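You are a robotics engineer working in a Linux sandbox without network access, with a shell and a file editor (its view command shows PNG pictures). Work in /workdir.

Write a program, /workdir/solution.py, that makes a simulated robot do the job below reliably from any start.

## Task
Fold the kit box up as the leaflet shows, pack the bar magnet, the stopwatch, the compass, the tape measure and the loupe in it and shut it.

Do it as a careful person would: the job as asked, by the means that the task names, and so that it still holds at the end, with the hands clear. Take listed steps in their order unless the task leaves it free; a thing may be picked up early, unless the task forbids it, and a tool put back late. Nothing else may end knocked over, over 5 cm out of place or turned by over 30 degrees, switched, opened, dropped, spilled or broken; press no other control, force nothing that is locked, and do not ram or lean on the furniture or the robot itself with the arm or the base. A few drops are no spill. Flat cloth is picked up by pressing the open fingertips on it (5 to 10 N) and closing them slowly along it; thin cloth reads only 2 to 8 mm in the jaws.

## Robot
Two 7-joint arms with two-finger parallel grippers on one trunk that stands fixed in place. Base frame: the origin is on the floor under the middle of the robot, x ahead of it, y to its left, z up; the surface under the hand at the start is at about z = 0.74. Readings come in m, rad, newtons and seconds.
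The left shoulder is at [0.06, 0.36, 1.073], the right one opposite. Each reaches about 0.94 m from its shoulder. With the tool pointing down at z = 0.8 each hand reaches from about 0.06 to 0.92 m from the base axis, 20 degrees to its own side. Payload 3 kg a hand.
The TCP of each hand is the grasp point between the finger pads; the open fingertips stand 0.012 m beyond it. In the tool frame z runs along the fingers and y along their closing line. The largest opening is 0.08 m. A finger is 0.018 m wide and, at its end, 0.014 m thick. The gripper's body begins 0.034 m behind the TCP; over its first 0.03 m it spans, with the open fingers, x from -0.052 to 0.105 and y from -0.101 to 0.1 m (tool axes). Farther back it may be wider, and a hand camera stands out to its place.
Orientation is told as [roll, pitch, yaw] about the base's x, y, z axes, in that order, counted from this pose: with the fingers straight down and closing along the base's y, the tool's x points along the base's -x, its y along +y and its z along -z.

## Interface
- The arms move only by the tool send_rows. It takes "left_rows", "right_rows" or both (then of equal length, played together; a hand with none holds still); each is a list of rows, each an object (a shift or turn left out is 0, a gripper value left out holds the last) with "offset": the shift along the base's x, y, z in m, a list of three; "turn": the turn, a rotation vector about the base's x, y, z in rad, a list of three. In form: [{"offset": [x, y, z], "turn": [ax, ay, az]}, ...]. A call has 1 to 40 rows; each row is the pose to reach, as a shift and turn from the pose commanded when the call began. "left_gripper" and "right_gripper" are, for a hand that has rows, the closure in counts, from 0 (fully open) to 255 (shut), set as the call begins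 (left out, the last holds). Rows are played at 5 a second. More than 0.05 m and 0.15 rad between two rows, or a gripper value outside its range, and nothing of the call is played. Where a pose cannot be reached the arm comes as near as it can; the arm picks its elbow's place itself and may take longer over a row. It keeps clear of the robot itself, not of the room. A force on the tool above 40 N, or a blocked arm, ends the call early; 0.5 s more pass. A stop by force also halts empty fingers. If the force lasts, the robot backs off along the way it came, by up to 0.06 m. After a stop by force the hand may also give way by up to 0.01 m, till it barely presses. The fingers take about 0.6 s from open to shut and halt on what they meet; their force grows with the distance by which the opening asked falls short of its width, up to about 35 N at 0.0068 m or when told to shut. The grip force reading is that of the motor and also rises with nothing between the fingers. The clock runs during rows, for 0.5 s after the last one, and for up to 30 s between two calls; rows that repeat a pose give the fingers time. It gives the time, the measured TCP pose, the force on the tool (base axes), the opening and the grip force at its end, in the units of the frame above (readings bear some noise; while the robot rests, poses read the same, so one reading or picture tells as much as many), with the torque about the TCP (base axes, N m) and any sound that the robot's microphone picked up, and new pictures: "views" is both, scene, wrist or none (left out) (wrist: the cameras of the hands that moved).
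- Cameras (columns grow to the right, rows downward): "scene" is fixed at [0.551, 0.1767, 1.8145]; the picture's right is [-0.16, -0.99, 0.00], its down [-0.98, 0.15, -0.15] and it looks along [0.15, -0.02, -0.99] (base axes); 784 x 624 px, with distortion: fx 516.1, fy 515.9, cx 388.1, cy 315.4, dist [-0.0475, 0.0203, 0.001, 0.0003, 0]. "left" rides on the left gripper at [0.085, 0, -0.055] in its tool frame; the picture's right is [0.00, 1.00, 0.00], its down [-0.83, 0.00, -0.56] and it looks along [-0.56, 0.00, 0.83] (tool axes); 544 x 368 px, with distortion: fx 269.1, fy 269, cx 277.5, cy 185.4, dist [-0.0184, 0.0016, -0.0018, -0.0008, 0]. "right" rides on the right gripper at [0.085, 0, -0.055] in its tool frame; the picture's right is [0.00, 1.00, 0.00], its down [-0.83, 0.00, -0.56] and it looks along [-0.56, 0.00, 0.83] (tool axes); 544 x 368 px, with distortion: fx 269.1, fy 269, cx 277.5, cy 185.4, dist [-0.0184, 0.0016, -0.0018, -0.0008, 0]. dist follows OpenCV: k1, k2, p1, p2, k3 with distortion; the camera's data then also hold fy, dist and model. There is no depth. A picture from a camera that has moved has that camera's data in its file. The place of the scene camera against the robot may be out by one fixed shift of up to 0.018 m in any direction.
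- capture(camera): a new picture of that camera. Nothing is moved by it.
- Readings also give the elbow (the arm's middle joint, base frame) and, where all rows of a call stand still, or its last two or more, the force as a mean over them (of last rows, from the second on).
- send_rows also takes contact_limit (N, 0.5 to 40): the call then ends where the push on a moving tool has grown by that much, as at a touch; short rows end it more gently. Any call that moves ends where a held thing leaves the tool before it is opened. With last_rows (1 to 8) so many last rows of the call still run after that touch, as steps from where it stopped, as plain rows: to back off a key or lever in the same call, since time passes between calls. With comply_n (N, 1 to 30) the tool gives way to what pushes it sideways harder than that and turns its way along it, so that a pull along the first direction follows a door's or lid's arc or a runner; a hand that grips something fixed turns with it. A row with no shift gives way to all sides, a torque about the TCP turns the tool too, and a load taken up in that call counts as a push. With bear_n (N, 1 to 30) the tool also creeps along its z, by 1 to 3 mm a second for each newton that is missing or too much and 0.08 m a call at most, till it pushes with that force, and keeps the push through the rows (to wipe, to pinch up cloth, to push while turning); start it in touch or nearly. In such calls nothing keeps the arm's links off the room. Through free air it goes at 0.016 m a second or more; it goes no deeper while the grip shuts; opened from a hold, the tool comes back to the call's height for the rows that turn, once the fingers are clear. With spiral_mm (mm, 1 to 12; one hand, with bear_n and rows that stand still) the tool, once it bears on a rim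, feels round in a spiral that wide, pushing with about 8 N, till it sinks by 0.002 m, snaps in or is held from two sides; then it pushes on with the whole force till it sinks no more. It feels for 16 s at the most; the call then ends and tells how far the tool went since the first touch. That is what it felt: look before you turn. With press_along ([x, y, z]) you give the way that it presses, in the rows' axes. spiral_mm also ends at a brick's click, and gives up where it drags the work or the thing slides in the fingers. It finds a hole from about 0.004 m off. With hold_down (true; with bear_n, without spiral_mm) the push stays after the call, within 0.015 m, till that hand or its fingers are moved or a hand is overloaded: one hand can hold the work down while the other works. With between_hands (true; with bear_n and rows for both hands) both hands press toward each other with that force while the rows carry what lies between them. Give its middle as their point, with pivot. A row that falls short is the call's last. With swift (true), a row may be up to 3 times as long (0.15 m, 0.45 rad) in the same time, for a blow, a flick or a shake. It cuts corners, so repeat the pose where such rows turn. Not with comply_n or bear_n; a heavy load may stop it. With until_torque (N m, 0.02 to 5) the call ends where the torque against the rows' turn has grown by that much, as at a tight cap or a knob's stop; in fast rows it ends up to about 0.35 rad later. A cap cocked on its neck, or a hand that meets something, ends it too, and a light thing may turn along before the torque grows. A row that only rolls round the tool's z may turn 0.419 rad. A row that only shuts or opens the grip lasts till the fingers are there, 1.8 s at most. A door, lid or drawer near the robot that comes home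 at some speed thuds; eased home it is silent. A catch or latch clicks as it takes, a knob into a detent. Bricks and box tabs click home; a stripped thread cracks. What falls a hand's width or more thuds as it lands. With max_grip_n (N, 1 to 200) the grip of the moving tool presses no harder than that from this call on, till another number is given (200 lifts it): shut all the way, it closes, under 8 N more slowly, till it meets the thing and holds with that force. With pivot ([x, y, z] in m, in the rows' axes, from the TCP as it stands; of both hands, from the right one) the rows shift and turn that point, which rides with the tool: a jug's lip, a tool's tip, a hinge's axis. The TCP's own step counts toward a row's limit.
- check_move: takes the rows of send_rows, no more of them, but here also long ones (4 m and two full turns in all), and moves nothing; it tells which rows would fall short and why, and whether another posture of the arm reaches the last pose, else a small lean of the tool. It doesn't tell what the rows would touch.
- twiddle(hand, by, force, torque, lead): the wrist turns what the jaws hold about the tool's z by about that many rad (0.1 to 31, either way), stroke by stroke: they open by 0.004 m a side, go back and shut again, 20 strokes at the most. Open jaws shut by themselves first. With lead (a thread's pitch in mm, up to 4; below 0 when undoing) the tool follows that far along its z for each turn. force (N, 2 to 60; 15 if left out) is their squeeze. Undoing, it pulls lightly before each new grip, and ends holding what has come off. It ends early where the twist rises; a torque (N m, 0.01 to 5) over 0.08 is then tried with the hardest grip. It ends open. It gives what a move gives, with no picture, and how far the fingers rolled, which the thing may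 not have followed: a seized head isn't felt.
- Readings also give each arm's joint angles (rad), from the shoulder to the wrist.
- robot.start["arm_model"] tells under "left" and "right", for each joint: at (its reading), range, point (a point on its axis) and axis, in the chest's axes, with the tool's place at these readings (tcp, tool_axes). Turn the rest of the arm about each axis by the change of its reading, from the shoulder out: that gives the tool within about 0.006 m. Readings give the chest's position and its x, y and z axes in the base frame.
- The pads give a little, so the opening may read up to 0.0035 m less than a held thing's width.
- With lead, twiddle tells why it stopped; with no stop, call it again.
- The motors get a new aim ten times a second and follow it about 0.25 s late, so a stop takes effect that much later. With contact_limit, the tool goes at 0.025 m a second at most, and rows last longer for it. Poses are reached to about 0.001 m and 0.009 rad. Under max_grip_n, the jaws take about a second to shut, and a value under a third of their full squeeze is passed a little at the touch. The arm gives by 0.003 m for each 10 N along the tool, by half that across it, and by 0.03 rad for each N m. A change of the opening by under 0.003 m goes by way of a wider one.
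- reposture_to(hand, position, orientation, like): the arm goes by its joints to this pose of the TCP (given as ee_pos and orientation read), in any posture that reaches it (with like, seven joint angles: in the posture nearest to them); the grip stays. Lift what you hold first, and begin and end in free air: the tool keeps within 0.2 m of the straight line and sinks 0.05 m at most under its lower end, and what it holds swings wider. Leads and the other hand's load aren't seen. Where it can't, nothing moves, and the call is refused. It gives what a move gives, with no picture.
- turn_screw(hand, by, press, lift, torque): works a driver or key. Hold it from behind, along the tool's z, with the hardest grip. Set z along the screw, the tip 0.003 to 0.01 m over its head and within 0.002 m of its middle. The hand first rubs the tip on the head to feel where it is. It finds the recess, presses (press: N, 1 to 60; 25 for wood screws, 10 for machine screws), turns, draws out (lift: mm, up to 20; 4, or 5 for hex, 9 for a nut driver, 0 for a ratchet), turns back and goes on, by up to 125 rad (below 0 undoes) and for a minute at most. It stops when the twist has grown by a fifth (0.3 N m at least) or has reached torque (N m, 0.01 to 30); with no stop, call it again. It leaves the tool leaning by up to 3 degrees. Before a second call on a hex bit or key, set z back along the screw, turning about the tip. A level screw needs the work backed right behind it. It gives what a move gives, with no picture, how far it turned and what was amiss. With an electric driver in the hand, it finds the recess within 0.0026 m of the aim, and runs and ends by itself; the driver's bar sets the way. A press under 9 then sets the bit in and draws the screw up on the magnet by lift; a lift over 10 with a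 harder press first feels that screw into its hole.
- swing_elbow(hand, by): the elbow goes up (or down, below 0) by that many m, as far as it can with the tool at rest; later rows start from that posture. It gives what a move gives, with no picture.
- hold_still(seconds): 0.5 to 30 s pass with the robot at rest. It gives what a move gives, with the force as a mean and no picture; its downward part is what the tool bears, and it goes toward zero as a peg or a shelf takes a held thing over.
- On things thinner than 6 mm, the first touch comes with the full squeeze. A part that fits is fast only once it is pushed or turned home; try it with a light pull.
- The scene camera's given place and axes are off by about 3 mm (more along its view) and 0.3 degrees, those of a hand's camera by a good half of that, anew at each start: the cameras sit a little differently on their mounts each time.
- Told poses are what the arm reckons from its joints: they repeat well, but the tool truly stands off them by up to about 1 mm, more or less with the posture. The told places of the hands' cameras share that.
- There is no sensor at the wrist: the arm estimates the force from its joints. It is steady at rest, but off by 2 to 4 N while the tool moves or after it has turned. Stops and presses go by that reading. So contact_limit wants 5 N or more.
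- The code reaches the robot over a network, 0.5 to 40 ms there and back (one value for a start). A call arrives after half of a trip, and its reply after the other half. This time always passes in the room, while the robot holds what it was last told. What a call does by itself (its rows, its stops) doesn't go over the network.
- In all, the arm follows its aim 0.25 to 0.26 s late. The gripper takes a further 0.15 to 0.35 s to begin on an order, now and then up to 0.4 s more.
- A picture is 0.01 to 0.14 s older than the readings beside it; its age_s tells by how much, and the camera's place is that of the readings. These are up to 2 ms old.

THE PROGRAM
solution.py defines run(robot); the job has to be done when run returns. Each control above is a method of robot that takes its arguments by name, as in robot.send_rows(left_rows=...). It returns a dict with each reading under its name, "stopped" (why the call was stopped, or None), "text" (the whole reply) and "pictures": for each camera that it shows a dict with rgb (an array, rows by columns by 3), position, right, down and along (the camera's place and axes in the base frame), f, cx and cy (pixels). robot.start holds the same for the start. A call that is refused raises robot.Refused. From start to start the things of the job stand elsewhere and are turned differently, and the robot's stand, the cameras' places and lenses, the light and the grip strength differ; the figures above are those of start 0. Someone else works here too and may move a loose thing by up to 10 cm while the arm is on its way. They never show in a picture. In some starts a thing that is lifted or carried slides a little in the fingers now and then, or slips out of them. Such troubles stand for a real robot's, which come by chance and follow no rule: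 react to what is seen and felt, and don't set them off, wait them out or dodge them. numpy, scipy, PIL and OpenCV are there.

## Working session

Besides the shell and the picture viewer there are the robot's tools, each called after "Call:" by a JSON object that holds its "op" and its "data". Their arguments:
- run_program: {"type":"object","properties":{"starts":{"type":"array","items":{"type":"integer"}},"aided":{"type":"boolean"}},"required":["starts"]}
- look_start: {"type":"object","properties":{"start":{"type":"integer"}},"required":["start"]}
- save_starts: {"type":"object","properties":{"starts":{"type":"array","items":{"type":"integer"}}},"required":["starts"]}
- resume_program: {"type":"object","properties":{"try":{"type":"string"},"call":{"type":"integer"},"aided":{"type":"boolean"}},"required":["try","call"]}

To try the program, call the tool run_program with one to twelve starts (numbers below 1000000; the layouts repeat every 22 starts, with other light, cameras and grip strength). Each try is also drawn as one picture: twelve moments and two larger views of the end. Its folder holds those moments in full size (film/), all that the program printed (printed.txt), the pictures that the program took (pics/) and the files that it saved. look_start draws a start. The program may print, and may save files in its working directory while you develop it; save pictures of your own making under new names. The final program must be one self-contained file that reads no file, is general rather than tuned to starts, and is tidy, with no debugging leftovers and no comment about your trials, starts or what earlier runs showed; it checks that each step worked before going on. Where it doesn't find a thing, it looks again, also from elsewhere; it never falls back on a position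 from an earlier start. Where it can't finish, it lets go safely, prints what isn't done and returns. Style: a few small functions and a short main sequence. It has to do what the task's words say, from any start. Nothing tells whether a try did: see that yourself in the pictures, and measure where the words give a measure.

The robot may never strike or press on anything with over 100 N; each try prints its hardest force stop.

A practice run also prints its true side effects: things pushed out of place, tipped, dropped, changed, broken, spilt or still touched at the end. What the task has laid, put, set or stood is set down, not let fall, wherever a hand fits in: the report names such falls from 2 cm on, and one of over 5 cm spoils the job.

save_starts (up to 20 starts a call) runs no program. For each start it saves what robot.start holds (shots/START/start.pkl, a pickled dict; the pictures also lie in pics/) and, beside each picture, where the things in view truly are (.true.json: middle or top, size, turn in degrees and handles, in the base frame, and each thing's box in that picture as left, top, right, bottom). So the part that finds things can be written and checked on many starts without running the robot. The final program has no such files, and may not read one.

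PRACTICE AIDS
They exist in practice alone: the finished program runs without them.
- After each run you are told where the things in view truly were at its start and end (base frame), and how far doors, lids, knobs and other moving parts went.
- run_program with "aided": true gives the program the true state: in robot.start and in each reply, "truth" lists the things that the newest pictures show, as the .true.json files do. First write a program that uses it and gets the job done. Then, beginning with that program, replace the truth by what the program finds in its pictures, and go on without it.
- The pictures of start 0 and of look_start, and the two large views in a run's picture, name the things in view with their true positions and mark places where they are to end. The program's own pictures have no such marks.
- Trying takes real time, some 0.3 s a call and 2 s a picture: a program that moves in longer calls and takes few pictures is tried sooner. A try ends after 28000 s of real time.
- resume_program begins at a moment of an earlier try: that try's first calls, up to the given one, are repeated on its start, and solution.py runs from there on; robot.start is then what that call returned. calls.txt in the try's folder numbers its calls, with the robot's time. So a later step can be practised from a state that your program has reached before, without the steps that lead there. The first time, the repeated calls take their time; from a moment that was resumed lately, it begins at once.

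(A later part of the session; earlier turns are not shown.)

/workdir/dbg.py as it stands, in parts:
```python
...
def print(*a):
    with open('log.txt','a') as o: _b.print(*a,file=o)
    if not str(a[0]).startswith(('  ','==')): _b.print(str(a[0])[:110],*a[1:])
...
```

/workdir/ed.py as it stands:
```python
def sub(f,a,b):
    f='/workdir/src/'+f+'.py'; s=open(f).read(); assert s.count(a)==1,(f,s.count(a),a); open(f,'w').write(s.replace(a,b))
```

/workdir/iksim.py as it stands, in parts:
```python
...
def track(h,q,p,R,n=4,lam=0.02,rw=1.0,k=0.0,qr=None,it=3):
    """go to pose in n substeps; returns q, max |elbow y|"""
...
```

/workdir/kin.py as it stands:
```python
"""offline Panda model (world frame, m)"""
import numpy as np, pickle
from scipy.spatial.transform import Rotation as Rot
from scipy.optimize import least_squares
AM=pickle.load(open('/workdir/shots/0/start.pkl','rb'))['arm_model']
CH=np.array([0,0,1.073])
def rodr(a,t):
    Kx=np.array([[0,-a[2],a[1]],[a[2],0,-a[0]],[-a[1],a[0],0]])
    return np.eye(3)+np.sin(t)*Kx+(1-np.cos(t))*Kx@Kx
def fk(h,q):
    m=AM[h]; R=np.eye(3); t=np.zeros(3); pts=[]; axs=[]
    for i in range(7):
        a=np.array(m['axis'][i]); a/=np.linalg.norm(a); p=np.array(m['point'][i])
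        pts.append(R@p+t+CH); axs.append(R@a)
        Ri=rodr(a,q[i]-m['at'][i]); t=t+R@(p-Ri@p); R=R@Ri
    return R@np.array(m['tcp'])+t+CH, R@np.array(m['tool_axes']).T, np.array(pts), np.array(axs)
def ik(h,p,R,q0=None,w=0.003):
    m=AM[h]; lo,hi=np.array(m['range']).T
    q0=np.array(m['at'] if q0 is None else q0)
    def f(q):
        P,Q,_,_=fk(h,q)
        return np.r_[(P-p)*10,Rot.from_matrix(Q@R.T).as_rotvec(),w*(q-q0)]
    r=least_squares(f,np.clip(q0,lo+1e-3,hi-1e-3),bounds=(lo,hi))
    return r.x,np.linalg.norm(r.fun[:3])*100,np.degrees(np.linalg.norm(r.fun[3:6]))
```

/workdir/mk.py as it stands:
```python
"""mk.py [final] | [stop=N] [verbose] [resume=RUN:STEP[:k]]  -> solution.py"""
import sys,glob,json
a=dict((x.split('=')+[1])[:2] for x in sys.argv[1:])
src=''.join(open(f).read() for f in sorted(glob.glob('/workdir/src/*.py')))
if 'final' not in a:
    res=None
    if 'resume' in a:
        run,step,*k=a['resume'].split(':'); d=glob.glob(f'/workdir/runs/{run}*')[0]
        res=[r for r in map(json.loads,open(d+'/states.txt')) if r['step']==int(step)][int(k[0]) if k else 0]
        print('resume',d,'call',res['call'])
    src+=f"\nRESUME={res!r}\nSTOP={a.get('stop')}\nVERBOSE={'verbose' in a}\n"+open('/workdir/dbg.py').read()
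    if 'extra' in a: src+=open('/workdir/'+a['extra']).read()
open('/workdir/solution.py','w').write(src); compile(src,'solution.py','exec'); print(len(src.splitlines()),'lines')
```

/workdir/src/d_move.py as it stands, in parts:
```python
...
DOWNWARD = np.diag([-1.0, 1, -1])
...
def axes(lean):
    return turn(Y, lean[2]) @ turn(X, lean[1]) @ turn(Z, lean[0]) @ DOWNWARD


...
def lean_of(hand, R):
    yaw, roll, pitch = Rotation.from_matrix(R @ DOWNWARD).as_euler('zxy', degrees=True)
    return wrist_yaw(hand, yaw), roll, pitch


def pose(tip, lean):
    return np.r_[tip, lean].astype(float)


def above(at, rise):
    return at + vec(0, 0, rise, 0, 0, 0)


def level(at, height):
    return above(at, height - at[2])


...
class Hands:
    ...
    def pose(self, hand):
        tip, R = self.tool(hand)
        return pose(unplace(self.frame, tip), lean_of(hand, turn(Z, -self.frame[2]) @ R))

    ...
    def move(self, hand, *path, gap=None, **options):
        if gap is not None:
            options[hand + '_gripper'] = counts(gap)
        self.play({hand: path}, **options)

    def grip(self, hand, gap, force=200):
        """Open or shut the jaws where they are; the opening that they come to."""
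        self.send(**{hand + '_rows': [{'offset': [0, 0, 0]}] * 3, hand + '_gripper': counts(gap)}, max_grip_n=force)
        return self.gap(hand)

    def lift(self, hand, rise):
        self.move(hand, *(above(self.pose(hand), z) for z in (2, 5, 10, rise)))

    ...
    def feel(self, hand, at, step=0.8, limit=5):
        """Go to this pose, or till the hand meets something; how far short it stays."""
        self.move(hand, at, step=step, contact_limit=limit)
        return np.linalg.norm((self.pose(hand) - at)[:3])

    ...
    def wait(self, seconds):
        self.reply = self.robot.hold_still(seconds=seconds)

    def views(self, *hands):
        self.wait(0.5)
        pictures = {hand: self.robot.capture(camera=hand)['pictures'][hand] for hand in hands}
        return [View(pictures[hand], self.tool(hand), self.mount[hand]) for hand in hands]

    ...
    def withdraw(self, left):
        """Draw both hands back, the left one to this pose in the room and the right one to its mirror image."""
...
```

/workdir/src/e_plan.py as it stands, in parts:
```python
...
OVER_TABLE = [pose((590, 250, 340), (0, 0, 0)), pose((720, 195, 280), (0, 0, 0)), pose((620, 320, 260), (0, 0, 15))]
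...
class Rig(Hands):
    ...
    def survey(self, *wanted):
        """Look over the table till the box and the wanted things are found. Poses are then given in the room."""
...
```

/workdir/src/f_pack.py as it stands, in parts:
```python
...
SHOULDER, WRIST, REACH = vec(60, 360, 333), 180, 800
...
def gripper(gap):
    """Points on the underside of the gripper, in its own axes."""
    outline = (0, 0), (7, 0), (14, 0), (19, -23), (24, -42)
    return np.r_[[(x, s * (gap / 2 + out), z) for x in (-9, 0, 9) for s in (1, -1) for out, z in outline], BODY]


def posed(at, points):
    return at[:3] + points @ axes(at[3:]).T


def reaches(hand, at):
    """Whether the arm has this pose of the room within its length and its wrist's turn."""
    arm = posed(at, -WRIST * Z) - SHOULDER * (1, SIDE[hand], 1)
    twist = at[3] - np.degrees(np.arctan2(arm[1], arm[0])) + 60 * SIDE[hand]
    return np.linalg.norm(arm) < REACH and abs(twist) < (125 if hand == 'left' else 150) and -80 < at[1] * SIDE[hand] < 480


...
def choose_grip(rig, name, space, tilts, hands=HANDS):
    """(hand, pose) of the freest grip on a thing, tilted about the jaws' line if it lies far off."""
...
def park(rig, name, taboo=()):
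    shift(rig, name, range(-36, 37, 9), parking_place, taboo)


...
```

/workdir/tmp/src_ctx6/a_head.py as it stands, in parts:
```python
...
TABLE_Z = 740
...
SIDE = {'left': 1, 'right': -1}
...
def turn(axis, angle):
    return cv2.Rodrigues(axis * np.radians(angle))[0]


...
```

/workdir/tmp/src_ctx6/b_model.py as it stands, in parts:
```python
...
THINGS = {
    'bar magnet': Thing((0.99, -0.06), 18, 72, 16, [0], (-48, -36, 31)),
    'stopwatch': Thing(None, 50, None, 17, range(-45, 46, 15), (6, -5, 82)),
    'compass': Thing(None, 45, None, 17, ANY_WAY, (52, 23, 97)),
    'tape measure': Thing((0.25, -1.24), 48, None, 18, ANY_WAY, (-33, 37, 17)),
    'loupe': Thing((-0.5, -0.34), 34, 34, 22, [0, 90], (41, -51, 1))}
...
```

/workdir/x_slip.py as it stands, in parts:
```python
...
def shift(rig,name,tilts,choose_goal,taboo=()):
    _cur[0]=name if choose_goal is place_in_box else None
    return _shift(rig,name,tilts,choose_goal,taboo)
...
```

View /workdir/tmp/s.png

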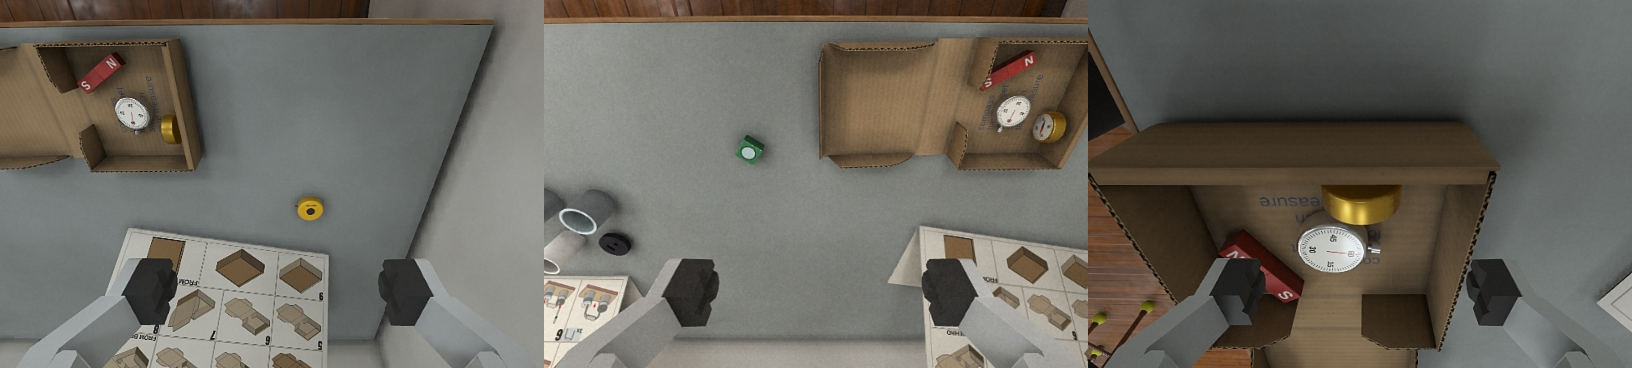

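```bash
cd /workdir; cat > x_flip.py <<'EOF'

def _flip(rig,hand,name,to):
    x,y,_=rig.spots[name]; yaw=-180*SIDE[hand]
    at=pose((x,y,8),(yaw,0,20))
    rig.move(hand,level(at,200)); rig.move(hand,above(at,60),gap=70); rig.feel(hand,at,step=3,limit=8)
    print('gap',rig.grip(hand,0,force=30)); rig.lift(hand,120)
    rig.move(hand,pose((*to,140),(yaw,0,-85))); rig.feel(hand,pose((*to,52),(yaw,0,-85)),step=3,limit=8)
    rig.grip(hand,80); rig.wait(2); rig.move(hand,pose((*to,200),(yaw,0,-85))); rig.move(hand,pose((*to,300),(yaw,0,0)))
    rig.withdraw(OVER_TABLE[0])
def _truth(rig):
    rig.views('left','right'); T={n:([round(v*1000) for v in t['centre']],t.get('tilt')) for n,t in _SPY.T.items() if n in THINGS}; print('T',_SPY.n,T); return T
def _exp(rig):
    rig.survey(*THINGS); park(rig,'stopwatch'); rig.survey(*THINGS)
    _flip(rig,'left','compass',(680,270)); _flip(rig,'right','stopwatch',(780,-260))
    T=_truth(rig)
    for hand,name in (('left','compass'),('right','stopwatch')):
        x,y,_=T[name][0]; at=pose((x,y,75),(-45*SIDE[hand],0,0)); rig.move(hand,level(at,240),at); rig.views(hand); rig.withdraw(OVER_TABLE[0])
STEPS=STEPS[:12]+[('exp',_exp,None,1)]
EOF
python3 mk.py verbose resume=052_start130:12 extra=x_flip.py
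```

```text
resume /workdir/runs/052_start130 call 298
1339 lines
```

Call:
{"op": "resume_program", "data": {"try": "052_start130", "call": 298, "aided": true}}

```text
start 130: the program ran to its end; ended at 688 s after 44 calls; force stops 0; side effects: kb compass was dropped, not set down; compass was let fall 14 cm into its place; picture: runs/055_start130/film.png
truly, at the start (base frame, m): kit box middle [0.707, 0.058, 0.741], turned -172.0 degrees; bar magnet middle [0.771, 0.351, 0.748], turned -81.0 degrees; kit box inside top [0.707, 0.056, 0.743], turned -172.0 degrees; stopwatch middle [0.885, -0.347, 0.748], turned -85.0 degrees; compass middle [0.563, 0.272, 0.748], turned -89.0 degrees; tape measure middle [0.825, 0.31, 0.749], turned -90.0 degrees; loupe middle [0.705, -0.367, 0.751], turned -36.0 degrees; kit box right lid wing middle [0.635, -0.167, 0.741], turned to 0.0 degrees (shut 90.0, open 0.0); kit box right back ear middle [0.61, -0.063, 0.741], turned to 0.0 degrees (shut 90.0, open 0.0); kit box right front ear middle [0.581, 0.149, 0.741], turned to -0.0 degrees (shut 90.0, open 0.0); kit box right side middle [0.596, 0.042, 0.741], turned to 0.0 degrees (shut 90.0, open 0.0); kit box lid middle [0.735, -0.15, 0.741], turned to 0.0 degrees (shut 90.0, open 0.0); kit box back wall middle [0.721, -0.049, 0.741], turned to -0.0 degrees (shut 90.0, open 0.0); kit box inner wall middle [0.685, 0.221, 0.741], turned to -0.0 degrees (shut 90.0, open 0.0); kit box lid flap middle [0.748, -0.246, 0.741], turned to 0.0 degrees (shut 90.0, open 0.0); kit box wall top middle [0.689, 0.192, 0.741], turned to -0.0 degrees (shut 90.0, open 0.0)
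truly, at the end (base frame, m): kit box middle [0.629, 0.038, 0.741], turned -180.0 degrees; bar magnet middle [0.771, 0.351, 0.748], turned -81.0 degrees; kit box inside top [0.629, 0.037, 0.743], turned -180.0 degrees; stopwatch middle [0.824, -0.349, 0.748], turned -85.0 degrees; compass middle [0.633, 0.189, 0.748], turned -93.0 degrees; tape measure middle [0.825, 0.31, 0.749], turned -90.0 degrees; loupe middle [0.705, -0.367, 0.751], turned -36.0 degrees; kit box lid flap middle [0.631, -0.25, 0.775], turned to 79.3 degrees (shut 90.0, open 0.0); kit box wall top middle [0.629, 0.117, 0.793], turned to 89.3 degrees (shut 90.0, open 0.0); kit box right lid wing middle [0.55, -0.173, 0.769], turned to 92.6 degrees (shut 90.0, open 0.0); kit box front wall middle [0.629, 0.12, 0.767], turned to 89.4 degrees (shut 90.0, open 0.0); kit box inner wall middle [0.629, 0.113, 0.767], turned to 89.9 degrees (shut 90.0, open 0.0); kit box left lid wing middle [0.712, -0.172, 0.769], turned to 93.0 degrees (shut 90.0, open 0.0); kit box lid middle [0.631, -0.171, 0.75], turned to -0.9 degrees (shut 90.0, open 0.0); kit box right back ear middle [0.572, -0.04, 0.767], turned to 90.5 degrees (shut 90.0, open 0.0); kit box right side middle [0.543, 0.038, 0.767], turned to 89.2 degrees (shut 90.0, open 0.0)
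truly, parts that move: kit box right lid wing turns from 90 (shut) to 0 (open) degrees: 0 at the start, 0 to 92.6 on the way, 92.6 at the end; kit box right back ear turns from 90 (shut) to 0 (open) degrees: 0 at the start, 0 to 90.5 on the way, 90.5 at the end; kit box right front ear turns from 90 (shut) to 0 (open) degrees: -0 at the start, -0 to 89.6 on the way, 89.6 at the end; kit box right side turns from 90 (shut) to 0 (open) degrees: 0 at the start, 0 to 89.2 on the way, 89.2 at the end; kit box lid turns from 90 (shut) to 0 (open) degrees: 0 at the start, -0.9 to 0 on the way, -0.9 at the end; kit box back wall turns from 90 (shut) to 0 (open) degrees: -0 at the start, -0 to 4.2 on the way, 4.2 at the end; kit box inner wall turns from 90 (shut) to 0 (open) degrees: -0 at the start, -0 to 89.9 on the way, 89.9 at the end; kit box lid flap turns from 90 (shut) to 0 (open) degrees: 0 at the start, 0 to 79.3 on the way, 79.3 at the end
gap 42.9
a pose is out of reach
Could not exp: it did not work in 1 tries.
Not done: exp
END t 688.0 0.3481
```

```bash
cd /workdir; grep '!' runs/055_start130/log.txt | cut -c1-330; python3 - <<'EOF'
import json,numpy as np,iksim
L=[json.loads(l) for l in open('runs/055_start130/trace.txt')]
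print(np.round(iksim.AM['left']['range'],2).tolist())
for r in L[-9:-4]: print(r['n'],np.round(r['left_joint angles'],2),np.round(r['left_ee_pos'],3),np.round(np.degrees(r['left_orientation'])))
EOF
```

```text
   ! 330 send_rows ['left hand out of reach, approached as far as the arm can: row 14 (row 14: joint 5 at its end (1 is at the shoulder); short by 0.008 m and 0.122 rad)']
[[-2.86, 2.86], [-1.73, 1.73], [-2.86, 2.86], [0.1, 3.04], [-2.86, 2.86], [-0.58, 3.12], [-3.65, 2.08]]
334 [-0.08  0.5   0.38  1.91 -0.26  0.79 -2.7 ] [0.665 0.19  0.891] [ -0.   0. 180.]
335 [-0.08  0.5   0.38  1.91 -0.26  0.79 -2.7 ] [0.665 0.19  0.891] [ -0.   0. 180.]
336 [-0.09  0.5   0.38  1.91 -0.26  0.78 -2.7 ] [0.664 0.19  0.89 ] [ -0.  -0. 180.]
337 [-0.09  0.5   0.39  1.9  -0.26  0.79 -2.71] [0.665 0.19  0.891] [  0.  -0. 180.]
338 [-0.09  0.5   0.39  1.9  -0.26  0.79 -2.71] [0.665 0.19  0.891] [  0.  -0. 180.]
```

```bash
cd /workdir; python3 - <<'EOF'
s=open('x_flip.py').read()
a=s.index('def _flip'); b=s.index('def _truth')
s=s[:a]+'''def _flip(rig,hand,name,to):
    for z in (9,22):
        x,y,_=_truth(rig)[name][0]
        at=pose((x,y,z),(0,0,-27))
        rig.move(hand,level(at,200)); rig.move(hand,above(at,60),gap=76); rig.feel(hand,at,step=3,limit=8)
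        print('gap',rig.grip(hand,0,force=30)); rig.lift(hand,90)
        rig.move(hand,pose((*to,110),(0,0,63))); rig.feel(hand,pose((*to,30),(0,0,63)),step=3,limit=8)
        rig.grip(hand,80); rig.wait(2); rig.move(hand,pose((*to,150),(0,0,63))); rig.move(hand,pose((*to,250),(0,0,0)))
        rig.withdraw(OVER_TABLE[0])
'''+s[b:]
s=s.replace("(680,270))","(620,270))").replace("(780,-260))","(640,-300))").replace("_flip(rig,'right','stopwatch',(640,-300))","shift(rig,'loupe',[0],place_in_box); rig.withdraw(OVER_TABLE[0]); _flip(rig,'right','stopwatch',(630,-340))")
open('x_flip.py','w').write(s)
EOF
python3 mk.py verbose resume=052_start130:12 extra=x_flip.py
```

```text
resume /workdir/runs/052_start130 call 298
1340 lines
```

Call:
{"op": "resume_program", "data": {"try": "052_start130", "call": 298, "aided": true}}

```text
start 130: the program ran to its end; ended at 682 s after 47 calls; force stops 0; side effects: none; picture: runs/056_start130/film.png
truly, at the start (base frame, m): kit box middle [0.707, 0.058, 0.741], turned -172.0 degrees; bar magnet middle [0.771, 0.351, 0.748], turned -81.0 degrees; kit box inside top [0.707, 0.056, 0.743], turned -172.0 degrees; stopwatch middle [0.885, -0.347, 0.748], turned -85.0 degrees; compass middle [0.563, 0.272, 0.748], turned -89.0 degrees; tape measure middle [0.825, 0.31, 0.749], turned -90.0 degrees; loupe middle [0.705, -0.367, 0.751], turned -36.0 degrees; kit box right lid wing middle [0.635, -0.167, 0.741], turned to 0.0 degrees (shut 90.0, open 0.0); kit box right back ear middle [0.61, -0.063, 0.741], turned to 0.0 degrees (shut 90.0, open 0.0); kit box right front ear middle [0.581, 0.149, 0.741], turned to -0.0 degrees (shut 90.0, open 0.0); kit box right side middle [0.596, 0.042, 0.741],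 turned to 0.0 degrees (shut 90.0, open 0.0); kit box lid middle [0.735, -0.15, 0.741], turned to 0.0 degrees (shut 90.0, open 0.0); kit box back wall middle [0.721, -0.049, 0.741], turned to -0.0 degrees (shut 90.0, open 0.0); kit box inner wall middle [0.685, 0.221, 0.741], turned to -0.0 degrees (shut 90.0, open 0.0); kit box lid flap middle [0.748, -0.246, 0.741], turned to 0.0 degrees (shut 90.0, open 0.0); kit box wall top middle [0.689, 0.192, 0.741], turned to -0.0 degrees (shut 90.0, open 0.0)
truly, at the end (base frame, m): kit box middle [0.629, 0.038, 0.741], turned -180.0 degrees; bar magnet middle [0.771, 0.351, 0.748], turned -81.0 degrees; kit box inside top [0.629, 0.037, 0.743], turned -180.0 degrees; stopwatch middle [0.824, -0.35, 0.748], turned -85.0 degrees; compass middle [0.591, 0.268, 0.748], turned -98.0 degrees; tape measure middle [0.825, 0.31, 0.749], turned -90.0 degrees; loupe middle [0.705, -0.367, 0.751], turned -36.0 degrees; kit box lid flap middle [0.631, -0.25, 0.775], turned to 79.3 degrees (shut 90.0, open 0.0); kit box wall top middle [0.629, 0.117, 0.793], turned to 89.3 degrees (shut 90.0, open 0.0); kit box right lid wing middle [0.55, -0.173, 0.769], turned to 92.6 degrees (shut 90.0, open 0.0); kit box front wall middle [0.629, 0.12, 0.767], turned to 89.4 degrees (shut 90.0, open 0.0); kit box left lid wing middle [0.712, -0.172, 0.769], turned to 93.0 degrees (shut 90.0, open 0.0); kit box lid middle [0.631, -0.171, 0.75], turned to -0.9 degrees (shut 90.0, open 0.0); kit box inner wall middle [0.629, 0.113, 0.767], turned to 89.9 degrees (shut 90.0, open 0.0); kit box right back ear middle [0.572, -0.04, 0.767], turned to 90.5 degrees (shut 90.0, open 0.0); kit box right side middle [0.543, 0.038, 0.767], turned to 89.2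 degrees (shut 90.0, open 0.0)
truly, parts that move: kit box right lid wing turns from 90 (shut) to 0 (open) degrees: 0 at the start, 0 to 92.6 on the way, 92.6 at the end; kit box right back ear turns from 90 (shut) to 0 (open) degrees: 0 at the start, 0 to 90.5 on the way, 90.5 at the end; kit box right front ear turns from 90 (shut) to 0 (open) degrees: -0 at the start, -0 to 89.6 on the way, 89.6 at the end; kit box right side turns from 90 (shut) to 0 (open) degrees: 0 at the start, 0 to 89.2 on the way, 89.2 at the end; kit box lid turns from 90 (shut) to 0 (open) degrees: 0 at the start, -0.9 to 0 on the way, -0.9 at the end; kit box back wall turns from 90 (shut) to 0 (open) degrees: -0 at the start, -0 to 4.2 on the way, 4.2 at the end; kit box inner wall turns from 90 (shut) to 0 (open) degrees: -0 at the start, -0 to 89.9 on the way, 89.9 at the end; kit box lid flap turns from 90 (shut) to 0 (open) degrees: 0 at the start, 0 to 79.3 on the way, 79.3 at the end
T 326 {'bar magnet': ([771, 351, 748], 0), 'stopwatch': ([824, -350, 748], 0), 'compass': ([563, 272, 748], 0), 'tape measure': ([825, 310, 749], 0), 'loupe': ([705, -367, 751], 0)}
gap 0.0
stopped in row 4 (left hand): the arm was blocked (forearm on something outside); the commanded pose is now th
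Could not exp: it did not work in 1 tries.
Not done: exp
END t 682.0 0.4311
```

```bash
cd /workdir; grep -A9 '^T 326' runs/056_start130/log.txt | cut -c1-150 | tail -9
```

```text
     327 l [557.7 272.1 210.4] F[ 0.6 -3.9  3.7] g79.6
     328 l [558.3 271.7  80.3] F[ 1.5 -3.8  4.5] g75.6
   ! 329 send_rows ['the left forearm leant on something, up to 41 N', 'hardest press of base, trunk or arm so far: 40 N', 'stopped in row 20 (left ha
     329 l [558.  268.7  29.1] F[-2.  -0.4 -0.5] g75.6
   ! 330 send_rows ['hardest press of base, trunk or arm so far: 40 N']
     330 l [558.  268.6  29.5] F[-1.6 -1.9 -0.7] g0.0
gap 0.0
   ! 331 send_rows ['the left forearm leant on something, up to 18 N', 'hardest press of base, trunk or arm so far: 40 N', 'stopped in row 4 (left han
   ! elbow 331 [0.2859, 0.4311, 1.2981]
```

```bash
cd /workdir; cat iksim.py | head -40; cat > tmp/elb.py <<'EOF'
import sys,json,numpy as np; sys.path.insert(0,'/workdir'); import iksim
exec(''.join(open(f'/workdir/src/{n}.py').read() for n in ('a_head','b_model','c_see','d_move','e_plan','f_pack')))
def tcp(at): R=axes(at[3:]); return (at[:3]-12*R[:,2]+TABLE_Z*Z)/1000,R
def home(inward):
    like=[0.1 + inward, 0.2, 0.1 - inward, 1.9, inward / 2, 1.3, 0.2]
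    return iksim.ik('left',*tcp(OVER_TABLE[0]),like,w=0.01)[0]
def go(q,path):
    em=0
    for a,b in zip(path,path[1:]):
        for at in np.linspace(a,b,9)[1:]:
            q,e=iksim.track('left',q,*tcp(at),n=2,lam=.01); em=max(em,e)
    return q,em
if __name__=='__main__':
  for inward in (0.25,0.5):
    q0=home(inward); print('inward',inward,np.round(iksim.fk('left',q0)[2][3],3))
    for x,y in ((560,270),(560,400),(650,200),(650,400),(760,400),(900,330)):
        row=[]
        for yaw in (0,-60,-120):
            for tilt in (-36,-18,0,18):
                at=pose((x,y,10),lean_of('left',turn(Z,yaw)@turn(Y,tilt)@DOWNWARD))
                row.append('%3d'%(go(q0,[OVER_TABLE[0],level(at,240),at])[1]*1000) if reaches('left',at) else '  -')
            row.append('|')
        print(x,y,' '.join(row))
EOF
python3 tmp/elb.py
```

```text
from kin import *
def jac(h,q):
    P,Q,pts,axs=fk(h,q); return P,Q,np.r_[np.cross(axs,P-pts).T,axs.T],pts[3]
def track(h,q,p,R,n=4,lam=0.02,rw=1.0,k=0.0,qr=None,it=3):
    """go to pose in n substeps; returns q, max |elbow y|"""
    lo,hi=np.array(AM[h]['range']).T; P0,Q0,_,_=jac(h,q); d=Rot.from_matrix(R@Q0.T).as_rotvec(); em=0
    W=np.array([1,1,1,rw,rw,rw])
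    for s in range(1,n+1):
        pt=P0+(p-P0)*s/n; Rt=Rot.from_rotvec(d*s/n).as_matrix()@Q0
        for _ in range(it):
            P,Q,J,el=jac(h,q); e=np.r_[pt-P,Rot.from_matrix(Rt@Q.T).as_rotvec()]*W; J=J*W[:,None]
            Ji=J.T@np.linalg.inv(J@J.T+lam**2*np.eye(6)); dq=Ji@e
            if k: dq+=k*(np.eye(7)-Ji@J)@(qr-q)
            q=np.clip(q+np.clip(dq,-.3,.3),lo,hi)
        em=max(em,abs(el[1]))
    return q,em
def rows(h,q,rs,**kw):
    P0,Q0,_,_=jac(h,q); em=0
    for r in rs:
        q,e=track(h,q,P0+r['offset'],Rot.from_rotvec(r.get('turn',[0,0,0])).as_matrix()@Q0,**kw); em=max(em,e)
    return q,em
if __name__=='__main__':
    import json
    np.set_printoptions(precision=2,suppress=True,linewidth=200)
    T=[json.loads(l) for l in open('/workdir/runs/051_start123/trace.txt')]
    C=[(h,a,b) for a,b in zip(T,T[1:]) for h in ('left','right') if b['k']=='send_rows' and h+'_rows' in b['kw'] and 'contact_limit' not in b['kw'] and 'bear_n' not in b['kw'] and b['n']<300 and np.abs(np.subtract(a[h+'_joint angles'],b[h+'_joint angles'])).max()>0.3]
    print(len(C))
    for kw in (dict(n=1,lam=.01),dict(n=2,lam=.003),dict(n=2,lam=.01),dict(n=2,lam=.03,it=8),dict(n=2,lam=.01,rw=.3)):
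        E=[]
        for h,a,b in C:
            q,_=rows(h,np.array(a[h+'_joint angles']),b['kw'][h+'_rows'],**kw); E.append(np.abs(q-b[h+'_joint angles']).max())
        E=np.array(E); print(kw,np.percentile(E,[50,75,90,97,100]),[C[i][2]['n'] for i in np.argsort(-E)[:6]])
inward 0.25 [0.13  0.347 1.392]
560 270 505 357 348 346 | 368 359 348 345 | 352 348 348 347 |
560 400 485 394 369 357 | 386 379 369 355 | 379 369 369 370 |
650 200 373 345 344 343 | 347 345 344 343 | 344 344 344 344 |
650 400 506 366 354 348 | 370 364 355 346 | 400 372 357 351 |
760 400 400 354 349 359 | 400 380 357 344 | 423 393 367 347 |
900 330 344 343   -   - |   -   -   -   - |   -   -   -   - |
inward 0.5 [0.131 0.349 1.392]
560 270 504 368 351 347 | 383 368 351 348 | 349 350 351 352 |
560 400 394 398 372 350 | 401 388 372 352 | 363 363 373 379 |
650 200 349 347 345 344 | 349 347 345 344 | 345 345 345 346 |
650 400 366 356 349 347 | 361 353 349 347 | 373 352 349 349 |
760 400 406 347 345 344 | 371 353 345 343 | 412 370 345 345 |
900 330 344 342   -   - |   -   -   -   - |   -   -   -   - |
```

```bash
cd /workdir; cat > tmp/elb2.py <<'EOF'
exec(open('/workdir/tmp/elb.py').read().split("if __name__")[0])
from multiprocessing import Pool
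q0=home(0.25)
def one(seed):
    r=np.random.default_rng(seed)
    while True:
        x,y,yaw,tilt=r.uniform(545,940),r.uniform(100,460),r.uniform(-230,110),r.choice(range(-36,37,9))
        at=pose((x,y,5+9*np.sin(np.radians(abs(tilt)))),lean_of('left',turn(Z,yaw)@turn(Y,tilt)@DOWNWARD))
        if reaches('left',at) and posed(at,gripper(60))[:,2].min()>4: break
    return np.r_[x,y,yaw,tilt,posed(at,-WRIST*Z)[:2],go(q0,[OVER_TABLE[0],level(at,240),at])[1]*1000]
if __name__=='__main__':
    A=np.array(Pool(2).map(one,range(1400))); np.save('/workdir/tmp/elb.npy',A)
    print('      ',list(range(100,540,50)))
    for wx in range(440,900,40):
        print(wx,' '.join('%4d'%(A[m,6].max() if (m:=(A[:,4]>=wx)&(A[:,4]<wx+40)&(A[:,5]>=wy)&(A[:,5]<wy+50)).any() else 0) for wy in range(100,540,50)))
    for t in range(0,37,9): m=abs(A[:,3])==t; print(t,m.sum(),np.percentile(A[m,6],[50,90,99,100]).round())
EOF
time python3 tmp/elb2.py
```

```text
       [100, 150, 200, 250, 300, 350, 400, 450, 500]
440  347  359  379  396  373    0    0    0    0
480  347  350  357  360  384  384  378    0    0
520  346  347  349  359  367  488  410  380    0
560  345  346  346  382  358  387  373  375    0
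600  344  345  346  354  353  397  387  372  388
640  344  344  345  345  353  366  394  391    0
680  343  344  344  345  352  366  387  393  403
720  342  343  343  347  358  364  391  392  408
760  341  342  343  345  361  376  394  412  415
800  341  342  342  343  360  379  403  408  429
840    0    0    0  342  356  369  378    0    0
880    0    0    0    0    0    0    0    0    0
0 167 [345. 368. 387. 399.]
9 378 [346. 366. 391. 398.]
18 350 [346. 373. 399. 409.]
27 353 [346. 383. 412. 489.]
36 152 [345. 361. 394. 414.]
real	0m18.413s
user	0m36.325s
sys	0m0.076s
```

```bash
cd /workdir; python3 - <<'EOF'
from ed import sub
sub('f_pack','''    """Whether the arm has this pose of the room within its length and its wrist's turn."""
    arm = posed(at, -WRIST * Z) - SHOULDER * (1, SIDE[hand], 1)
    twist = at[3] - np.degrees(np.arctan2(arm[1], arm[0])) + 60 * SIDE[hand]
    return np.linalg.norm(arm) < REACH and abs(twist) < (125 if hand == 'left' else 150) and -80 < at[1] * SIDE[hand] < 480
''','''    """Whether this pose of the room is within the arm's length and its wrist's turn, and leaves the elbow in."""
    wrist = posed(at, -WRIST * Z)
    arm = wrist - SHOULDER * (1, SIDE[hand], 1)
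    twist = at[3] - np.degrees(np.arctan2(arm[1], arm[0])) + 60 * SIDE[hand]
    elbow_in = wrist[0] > min(at[0] - 5, 620) and -80 < wrist[1] * SIDE[hand] < 480
    return np.linalg.norm(arm) < REACH and abs(twist) < (125 if hand == 'left' else 150) and elbow_in
''')
s=open('x_flip.py').read()
a=s.index("    _flip(rig,'left'"); b=s.index("    T=_truth(rig)\n    for")
s=s[:a]+'''    shift(rig,'loupe',[0],place_in_box); rig.withdraw(OVER_TABLE[0])
    shift(rig,'compass',[0],lambda rig,hand,name,space,start,foot: pose((790,10,start[2]),start[3:])); rig.withdraw(OVER_TABLE[0])
    _flip(rig,'right','stopwatch',(640,-430)); _flip(rig,'right','compass',(660,-330))
'''+s[b:]
s=s.replace("(('left','compass'),","(('right','compass'),").replace("at=pose((x,y,z),(0,0,-27))","at=pose((x,y,z),(0,0,-27)); rig.move(hand,level(rig.pose(hand),300))").replace("(790,10,","(800,-60,")
open('x_flip.py','w').write(s)
EOF
python3 tmp/elb2.py | tail -5; python3 mk.py verbose resume=052_start130:12 extra=x_flip.py
```

```text
0 219 [345. 366. 384. 399.]
9 399 [345. 367. 395. 398.]
18 353 [345. 365. 388. 400.]
27 289 [345. 368. 395. 402.]
36 140 [344. 355. 375. 403.]
resume /workdir/runs/052_start130 call 298
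1344 lines
```

Call:
{"op": "resume_program", "data": {"try": "052_start130", "call": 298, "aided": true}}

```text
start 130: the program ran to its end; ended at 744 s after 82 calls; force stops 0; side effects: kb stopwatch was dropped, not set down; stopwatch was let fall 10 cm into its place; picture: runs/057_start130/film.png
truly, at the start (base frame, m): kit box middle [0.707, 0.058, 0.741], turned -172.0 degrees; bar magnet middle [0.771, 0.351, 0.748], turned -81.0 degrees; kit box inside top [0.707, 0.056, 0.743], turned -172.0 degrees; stopwatch middle [0.885, -0.347, 0.748], turned -85.0 degrees; compass middle [0.563, 0.272, 0.748], turned -89.0 degrees; tape measure middle [0.825, 0.31, 0.749], turned -90.0 degrees; loupe middle [0.705, -0.367, 0.751], turned -36.0 degrees; kit box right lid wing middle [0.635, -0.167, 0.741], turned to 0.0 degrees (shut 90.0, open 0.0); kit box right back ear middle [0.61, -0.063, 0.741], turned to 0.0 degrees (shut 90.0, open 0.0); kit box right front ear middle [0.581, 0.149, 0.741], turned to -0.0 degrees (shut 90.0, open 0.0); kit box right side middle [0.596, 0.042, 0.741], turned to 0.0 degrees (shut 90.0, open 0.0); kit box lid middle [0.735, -0.15, 0.741], turned to 0.0 degrees (shut 90.0, open 0.0); kit box back wall middle [0.721, -0.049, 0.741], turned to -0.0 degrees (shut 90.0, open 0.0); kit box inner wall middle [0.685, 0.221, 0.741], turned to -0.0 degrees (shut 90.0, open 0.0); kit box lid flap middle [0.748, -0.246, 0.741], turned to 0.0 degrees (shut 90.0, open 0.0); kit box wall top middle [0.689, 0.192, 0.741], turned to -0.0 degrees (shut 90.0, open 0.0)
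truly, at the end (base frame, m): kit box middle [0.637, 0.038, 0.741], turned -180.0 degrees; bar magnet middle [0.771, 0.351, 0.748], turned -81.0 degrees; kit box inside top [0.637, 0.037, 0.743], turned -180.0 degrees; stopwatch middle [0.597, -0.411, 0.748], turned -76.0 degrees; compass middle [0.564, 0.273, 0.748], turned -89.0 degrees; tape measure middle [0.825, 0.31, 0.749], turned -90.0 degrees; loupe middle [0.675, -0.013, 0.754], turned 1.0 degrees; kit box lid flap middle [0.639, -0.25, 0.775], turned to 79.3 degrees (shut 90.0, open 0.0); kit box left lid wing middle [0.719, -0.172, 0.77], turned to 93.0 degrees (shut 90.0, open 0.0); kit box lid middle [0.638, -0.171, 0.75], turned to -1.1 degrees (shut 90.0, open 0.0); kit box right lid wing middle [0.557, -0.173, 0.77], turned to 92.6 degrees (shut 90.0, open 0.0); kit box wall top middle [0.636, 0.117, 0.793], turned to 89.3 degrees (shut 90.0, open 0.0); small sleeve middle [0.82, -0.675, 0.77], turned -90.0 degrees; kit box front wall middle [0.636, 0.12, 0.767], turned to 89.4 degrees (shut 90.0, open 0.0); kit box right side middle [0.55, 0.038, 0.767], turned to 89.2 degrees (shut 90.0, open 0.0); kit box back wall middle [0.637, -0.069, 0.743], turned to 4.4 degrees (shut 90.0, open 0.0)
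truly, parts that move: kit box right lid wing turns from 90 (shut) to 0 (open) degrees: 0 at the start, 0 to 92.6 on the way, 92.6 at the end; kit box right back ear turns from 90 (shut) to 0 (open) degrees: 0 at the start, 0 to 90.5 on the way, 90.5 at the end; kit box right front ear turns from 90 (shut) to 0 (open) degrees: -0 at the start, -0 to 89.6 on the way, 89.6 at the end; kit box right side turns from 90 (shut) to 0 (open) degrees: 0 at the start, 0 to 89.2 on the way, 89.2 at the end; kit box lid turns from 90 (shut) to 0 (open) degrees: 0 at the start, -1.1 to 0 on the way, -1.1 at the end; kit box back wall turns from 90 (shut) to 0 (open) degrees: -0 at the start, -0 to 4.4 on the way, 4.4 at the end; kit box inner wall turns from 90 (shut) to 0 (open) degrees: -0 at the start, -0 to 89.9 on the way, 89.9 at the end; kit box lid flap turns from 90 (shut) to 0 (open) degrees: 0 at the start, 0 to 79.3 on the way, 79.3 at the end
a pose is out of reach
T 359 {'bar magnet': ([771, 351, 748], 0), 'stopwatch': ([825, -349, 748], 0), 'compass': ([564, 273, 748], 0), 'tape measure': ([825, 310, 749], 0), 'loupe': ([675, -13, 754], 0)}
gap 47.9
a pose is out of reach
Could not exp: it did not work in 1 tries.
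Not done: exp
a pose is out of reach
END t 743.7 0.3459
```

```bash
cd /workdir; grep -v '^     [0-9]* l .* | r ' runs/057_start130/log.txt | sed -n '/carry 3[2-4]/,$p' | cut -c1-250 | grep -v '^T\|things' | head -40
```

```text
  carry 332 right [ 705.1 -366.     4.5   55.2   -0.2    0.3] gap 33.6 -> [672.3 -11.4  12.   91.4   0.    0. ] box [ 41. -51.]
     333 r [672.5 -11.1  84.2] F[ 0.9 -1.7  1.6] g33.6
     334 r [672.2 -12.4  24.4] F[-0.1  0.  -0.7] g33.6
     335 r [671.8 -12.1  24.3] F[ 0.4  0.8 -0.9] g40.7
     336 r [672.4 -12.2  94. ] F[ 0.8 -1.3 -1.8] g40.7
     341 l [564.9 273.4 251.8] F[ 1.1 -6.3  2.8] g79.6
     342 l [564.7 273.4  87.7] F[ 0.8 -6.3  4.1] g79.6
     346 l [564.  272.2  86.5] F[ 1.4 -6.3  2.4] g62.5
     347 l [565.1 271.7  16.7] F[-1.8  1.6  0.9] g62.5
     348 l [564.7 272.4  16.9] F[-0.9  1.6  1. ] g43.7
  carry 348 left [564.7 272.3   4.9 -51.1  -0.3   0.2] gap 43.7 -> [800.  -60.    4.9 -51.1  -0.3   0.2] box [ 168.3 -100.5]
   ! 349 send_rows ['left hand out of reach, approached as far as the arm can: row 21 (row 21: the arm is stretched; short by 0.007 m and 0.0 rad)']
     349 l [771.5 -19.6  83.7] F[-2.   0.6 -0.9] g43.7
a pose is out of reach
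  carry 349 left [771.5 -19.7  71.7 -51.2  -0.2   0. ] gap 43.7 -> [564.7 272.3   4.9 -51.1  -0.3   0.2] box [-64.7 233.5]
     350 l [564.6 272.6  39.6] F[-1.5  0.6  0.8] g43.7
     351 l [565.  272.6  16.8] F[-0.6  0.  -0.4] g43.5
     352 l [565.3 272.2  16.8] F[-0.7 -1.1 -0.4] g51.7
     353 l [564.6 272.6  86.8] F[-0.7 -1.5  0.1] g51.7
     360 r [ 589.2 -250.   312.3] F[-5.4 -0.2 -4.2] g79.6
     361 r [ 819.5 -348.9  210.5] F[-6.7 -0.8 -3.6] g79.6
     362 r [ 819.4 -349.1   79.6] F[-4.8 -0.2 -1.7] g75.6
     363 r [ 820.2 -348.9   20.1] F[ 0.7 -0.8  0.3] g75.6
     364 r [ 820.1 -348.9   20. ] F[ 0.7 -1.1 -0.1] g47.9
gap 47.9
     365 r [ 819.4 -349.5  109.3] F[-0.3 -0.9 -1.5] g47.9
   ! 366 send_rows ['right hand out of reach, approached as far as the arm can: row 12 (row 12: the arm is stretched; short by 0.011 m and 0.105 rad)']
     366 r [ 674.1 -418.4  116.8] F[ 5.3  3.  -0.7] g47.9
a pose is out of reach
     367 l [589.3 190.5 352.6] F[ 1.2  1.1 -0.4] g79.6
   ! 368 send_rows ['right hand out of reach, approached as far as the arm can: row 1 (row 1: the arm is stretched; short by 0.01 m and 0.0 rad)']
     368 r [ 674.4 -418.3  117.3] F[ 4.4  2.8 -2.3] g47.9
     369 l [589.4 190.3 352.7] F[1.4 1.5 0.7] g79.6
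   ! 370 send_rows ['right hand out of reach, approached as far as the arm can: row 1 (row 1: the arm is stretched; short by 0.009 m and 0.0 rad)']
     370 r [ 675.  -417.5  117.9] F[ 5.2  2.5 -1.4] g47.9
Could not exp: it did not work in 1 tries.
Not done: exp
     371 l [589.7 189.1 352.7] F[1.9 1.3 0.7] g79.6
   ! 372 send_rows ['right hand out of reach, approached as far as the arm can: row 1 (row 1: the arm is stretched; short by 0.009 m and 0.0 rad)']
     372 r [ 674.8 -417.6  119. ] F[ 4.2  1.8 -1.6] g47.9
```

```bash
cd /workdir; python3 - <<'EOF'
s=open('x_flip.py').read()
a=s.index("    shift(rig,'compass'"); b=s.index("    T=_truth(rig)\n    for")
s=s[:a]+'''    _flip(rig,'right','stopwatch',(590,-440)); rig.survey('compass')
    shift(rig,'compass',[0],place_in_box); rig.survey('compass'); choose_grip.__defaults__=(('right',),)
    rig.spots.pop('stopwatch',0)
    shift(rig,'compass',[0],lambda rig,hand,name,space,start,foot: pose((760,-330,10),start[3:])); rig.withdraw(OVER_TABLE[0])
    _flip(rig,'right','compass',(600,-345))
'''+s[b:]
s=s.replace("pose((*to,150),(0,0,63))); rig.move(hand,pose((*to,250)","pose((*to,110),(0,0,63))); rig.move(hand,pose((*to,250)")
open('x_flip.py','w').write(s)
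EOF
python3 mk.py verbose resume=052_start130:12 extra=x_flip.py
```

```text
resume /workdir/runs/052_start130 call 298
1347 lines
```

Call:
{"op": "resume_program", "data": {"try": "052_start130", "call": 298, "aided": true}}

```text
start 130: the program ran to its end; ended at 902 s after 168 calls; force stops 0; side effects: none; picture: runs/058_start130/film.png
truly, at the start (base frame, m): kit box middle [0.707, 0.058, 0.741], turned -172.0 degrees; bar magnet middle [0.771, 0.351, 0.748], turned -81.0 degrees; kit box inside top [0.707, 0.056, 0.743], turned -172.0 degrees; stopwatch middle [0.885, -0.347, 0.748], turned -85.0 degrees; compass middle [0.563, 0.272, 0.748], turned -89.0 degrees; tape measure middle [0.825, 0.31, 0.749], turned -90.0 degrees; loupe middle [0.705, -0.367, 0.751], turned -36.0 degrees; kit box right lid wing middle [0.635, -0.167, 0.741], turned to 0.0 degrees (shut 90.0, open 0.0); kit box right back ear middle [0.61, -0.063, 0.741], turned to 0.0 degrees (shut 90.0, open 0.0); kit box right front ear middle [0.581, 0.149, 0.741], turned to -0.0 degrees (shut 90.0, open 0.0); kit box right side middle [0.596, 0.042, 0.741], turned to 0.0 degrees (shut 90.0, open 0.0); kit box lid middle [0.735, -0.15, 0.741], turned to 0.0 degrees (shut 90.0, open 0.0); kit box back wall middle [0.721, -0.049, 0.741], turned to -0.0 degrees (shut 90.0, open 0.0); kit box inner wall middle [0.685, 0.221, 0.741], turned to -0.0 degrees (shut 90.0, open 0.0); kit box lid flap middle [0.748, -0.246, 0.741], turned to 0.0 degrees (shut 90.0, open 0.0); kit box wall top middle [0.689, 0.192, 0.741], turned to -0.0 degrees (shut 90.0, open 0.0)
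truly, at the end (base frame, m): kit box middle [0.637, 0.049, 0.741], turned -178.0 degrees; bar magnet middle [0.771, 0.351, 0.748], turned -81.0 degrees; kit box inside top [0.637, 0.047, 0.743], turned -178.0 degrees; stopwatch middle [0.598, -0.44, 0.748], turned -88.0 degrees; compass middle [0.634, -0.344, 0.748], turned -149.0 degrees; tape measure middle [0.825, 0.31, 0.749], turned -90.0 degrees; loupe middle [0.677, -0.005, 0.754], turned 3.0 degrees; kit box lid flap middle [0.645, -0.239, 0.773], turned to 79.5 degrees (shut 90.0, open 0.0); kit box wall top middle [0.635, 0.127, 0.793], turned to 89.3 degrees (shut 90.0, open 0.0); kit box right lid wing middle [0.562, -0.165, 0.768], turned to 92.6 degrees (shut 90.0, open 0.0); kit box front wall middle [0.635, 0.13, 0.767], turned to 89.4 degrees (shut 90.0, open 0.0); kit box inner wall middle [0.635, 0.123, 0.767], turned to 89.9 degrees (shut 90.0, open 0.0); kit box lid middle [0.643, -0.16, 0.749], turned to -1.5 degrees (shut 90.0, open 0.0); kit box left lid wing middle [0.724, -0.16, 0.768], turned to 93.0 degrees (shut 90.0, open 0.0); kit box right side middle [0.55, 0.046, 0.767], turned to 89.2 degrees (shut 90.0, open 0.0); kit box right back ear middle [0.581, -0.031, 0.767], turned to 90.5 degrees (shut 90.0, open 0.0)
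truly, parts that move: kit box right lid wing turns from 90 (shut) to 0 (open) degrees: 0 at the start, 0 to 92.6 on the way, 92.6 at the end; kit box right back ear turns from 90 (shut) to 0 (open) degrees: 0 at the start, 0 to 90.5 on the way, 90.5 at the end; kit box right front ear turns from 90 (shut) to 0 (open) degrees: -0 at the start, -0 to 89.6 on the way, 89.6 at the end; kit box right side turns from 90 (shut) to 0 (open) degrees: 0 at the start, 0 to 89.2 on the way, 89.2 at the end; kit box lid turns from 90 (shut) to 0 (open) degrees: 0 at the start, -1.5 to 0 on the way, -1.5 at the end; kit box back wall turns from 90 (shut) to 0 (open) degrees: -0 at the start, -0 to 5.2 on the way, 4.1 at the end; kit box inner wall turns from 90 (shut) to 0 (open) degrees: -0 at the start, -0 to 89.9 on the way, 89.9 at the end; kit box lid flap turns from 90 (shut) to 0 (open) degrees: 0 at the start, 0 to 79.5 on the way, 79.5 at the end
T 342 {'bar magnet': ([771, 351, 748], 0), 'stopwatch': ([824, -349, 748], 0), 'compass': ([563, 272, 748], 0), 'tape measure': ([825, 310, 749], 0), 'loupe': ([675, -14, 754], 0)}
gap 47.9
T 360 {'bar magnet': ([771, 351, 748], 0), 'stopwatch': ([590, -437, 769], 90), 'compass': ([563, 272, 748], 0), 'tape measure': ([825, 310, 749], 0), 'loupe': ([675, -14, 754], 0)}
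gap 48.599999999999994
T 418 {'bar magnet': ([771, 351, 748], 0), 'stopwatch': ([598, -440, 748], 180), 'compass': ([759, -330, 748], 0), 'tape measure': ([825, 310, 749], 0), 'loupe': ([677, -8, 754], 0)}
gap 42.8
T 436 {'bar magnet': ([771, 351, 748], 0), 'stopwatch': ([598, -440, 748], 180), 'compass': ([634, -344, 748], 180), 'tape measure': ([825, 310, 749], 0), 'loupe': ([677, -5, 754], 0)}
gap 0.0
T 454 {'bar magnet': ([771, 351, 748], 0), 'stopwatch': ([598, -440, 748], 180), 'compass': ([634, -344, 748], 180), 'tape measure': ([825, 310, 749], 0), 'loupe': ([677, -5, 754], 0)}
The box is folded, packed and shut.
END t 902.4 0.3481
```

```bash
cd /workdir; ls runs/058_start130/pics | grep png | tail -5; python3 - <<'EOF'
import cv2,numpy as np,glob
fs=sorted(glob.glob('runs/058_start130/pics/*.png'))[-3:]
cv2.imwrite('tmp/s.png',np.hstack([cv2.imread(f) for f in fs]))
EOF
tail -2 runs/058_start130/calls.txt
```

```text
490_right.png
507_left.png
508_right.png
512_right.png
518_right.png
465 901.4 s reposture_to
466 902.4 s reposture_to
```

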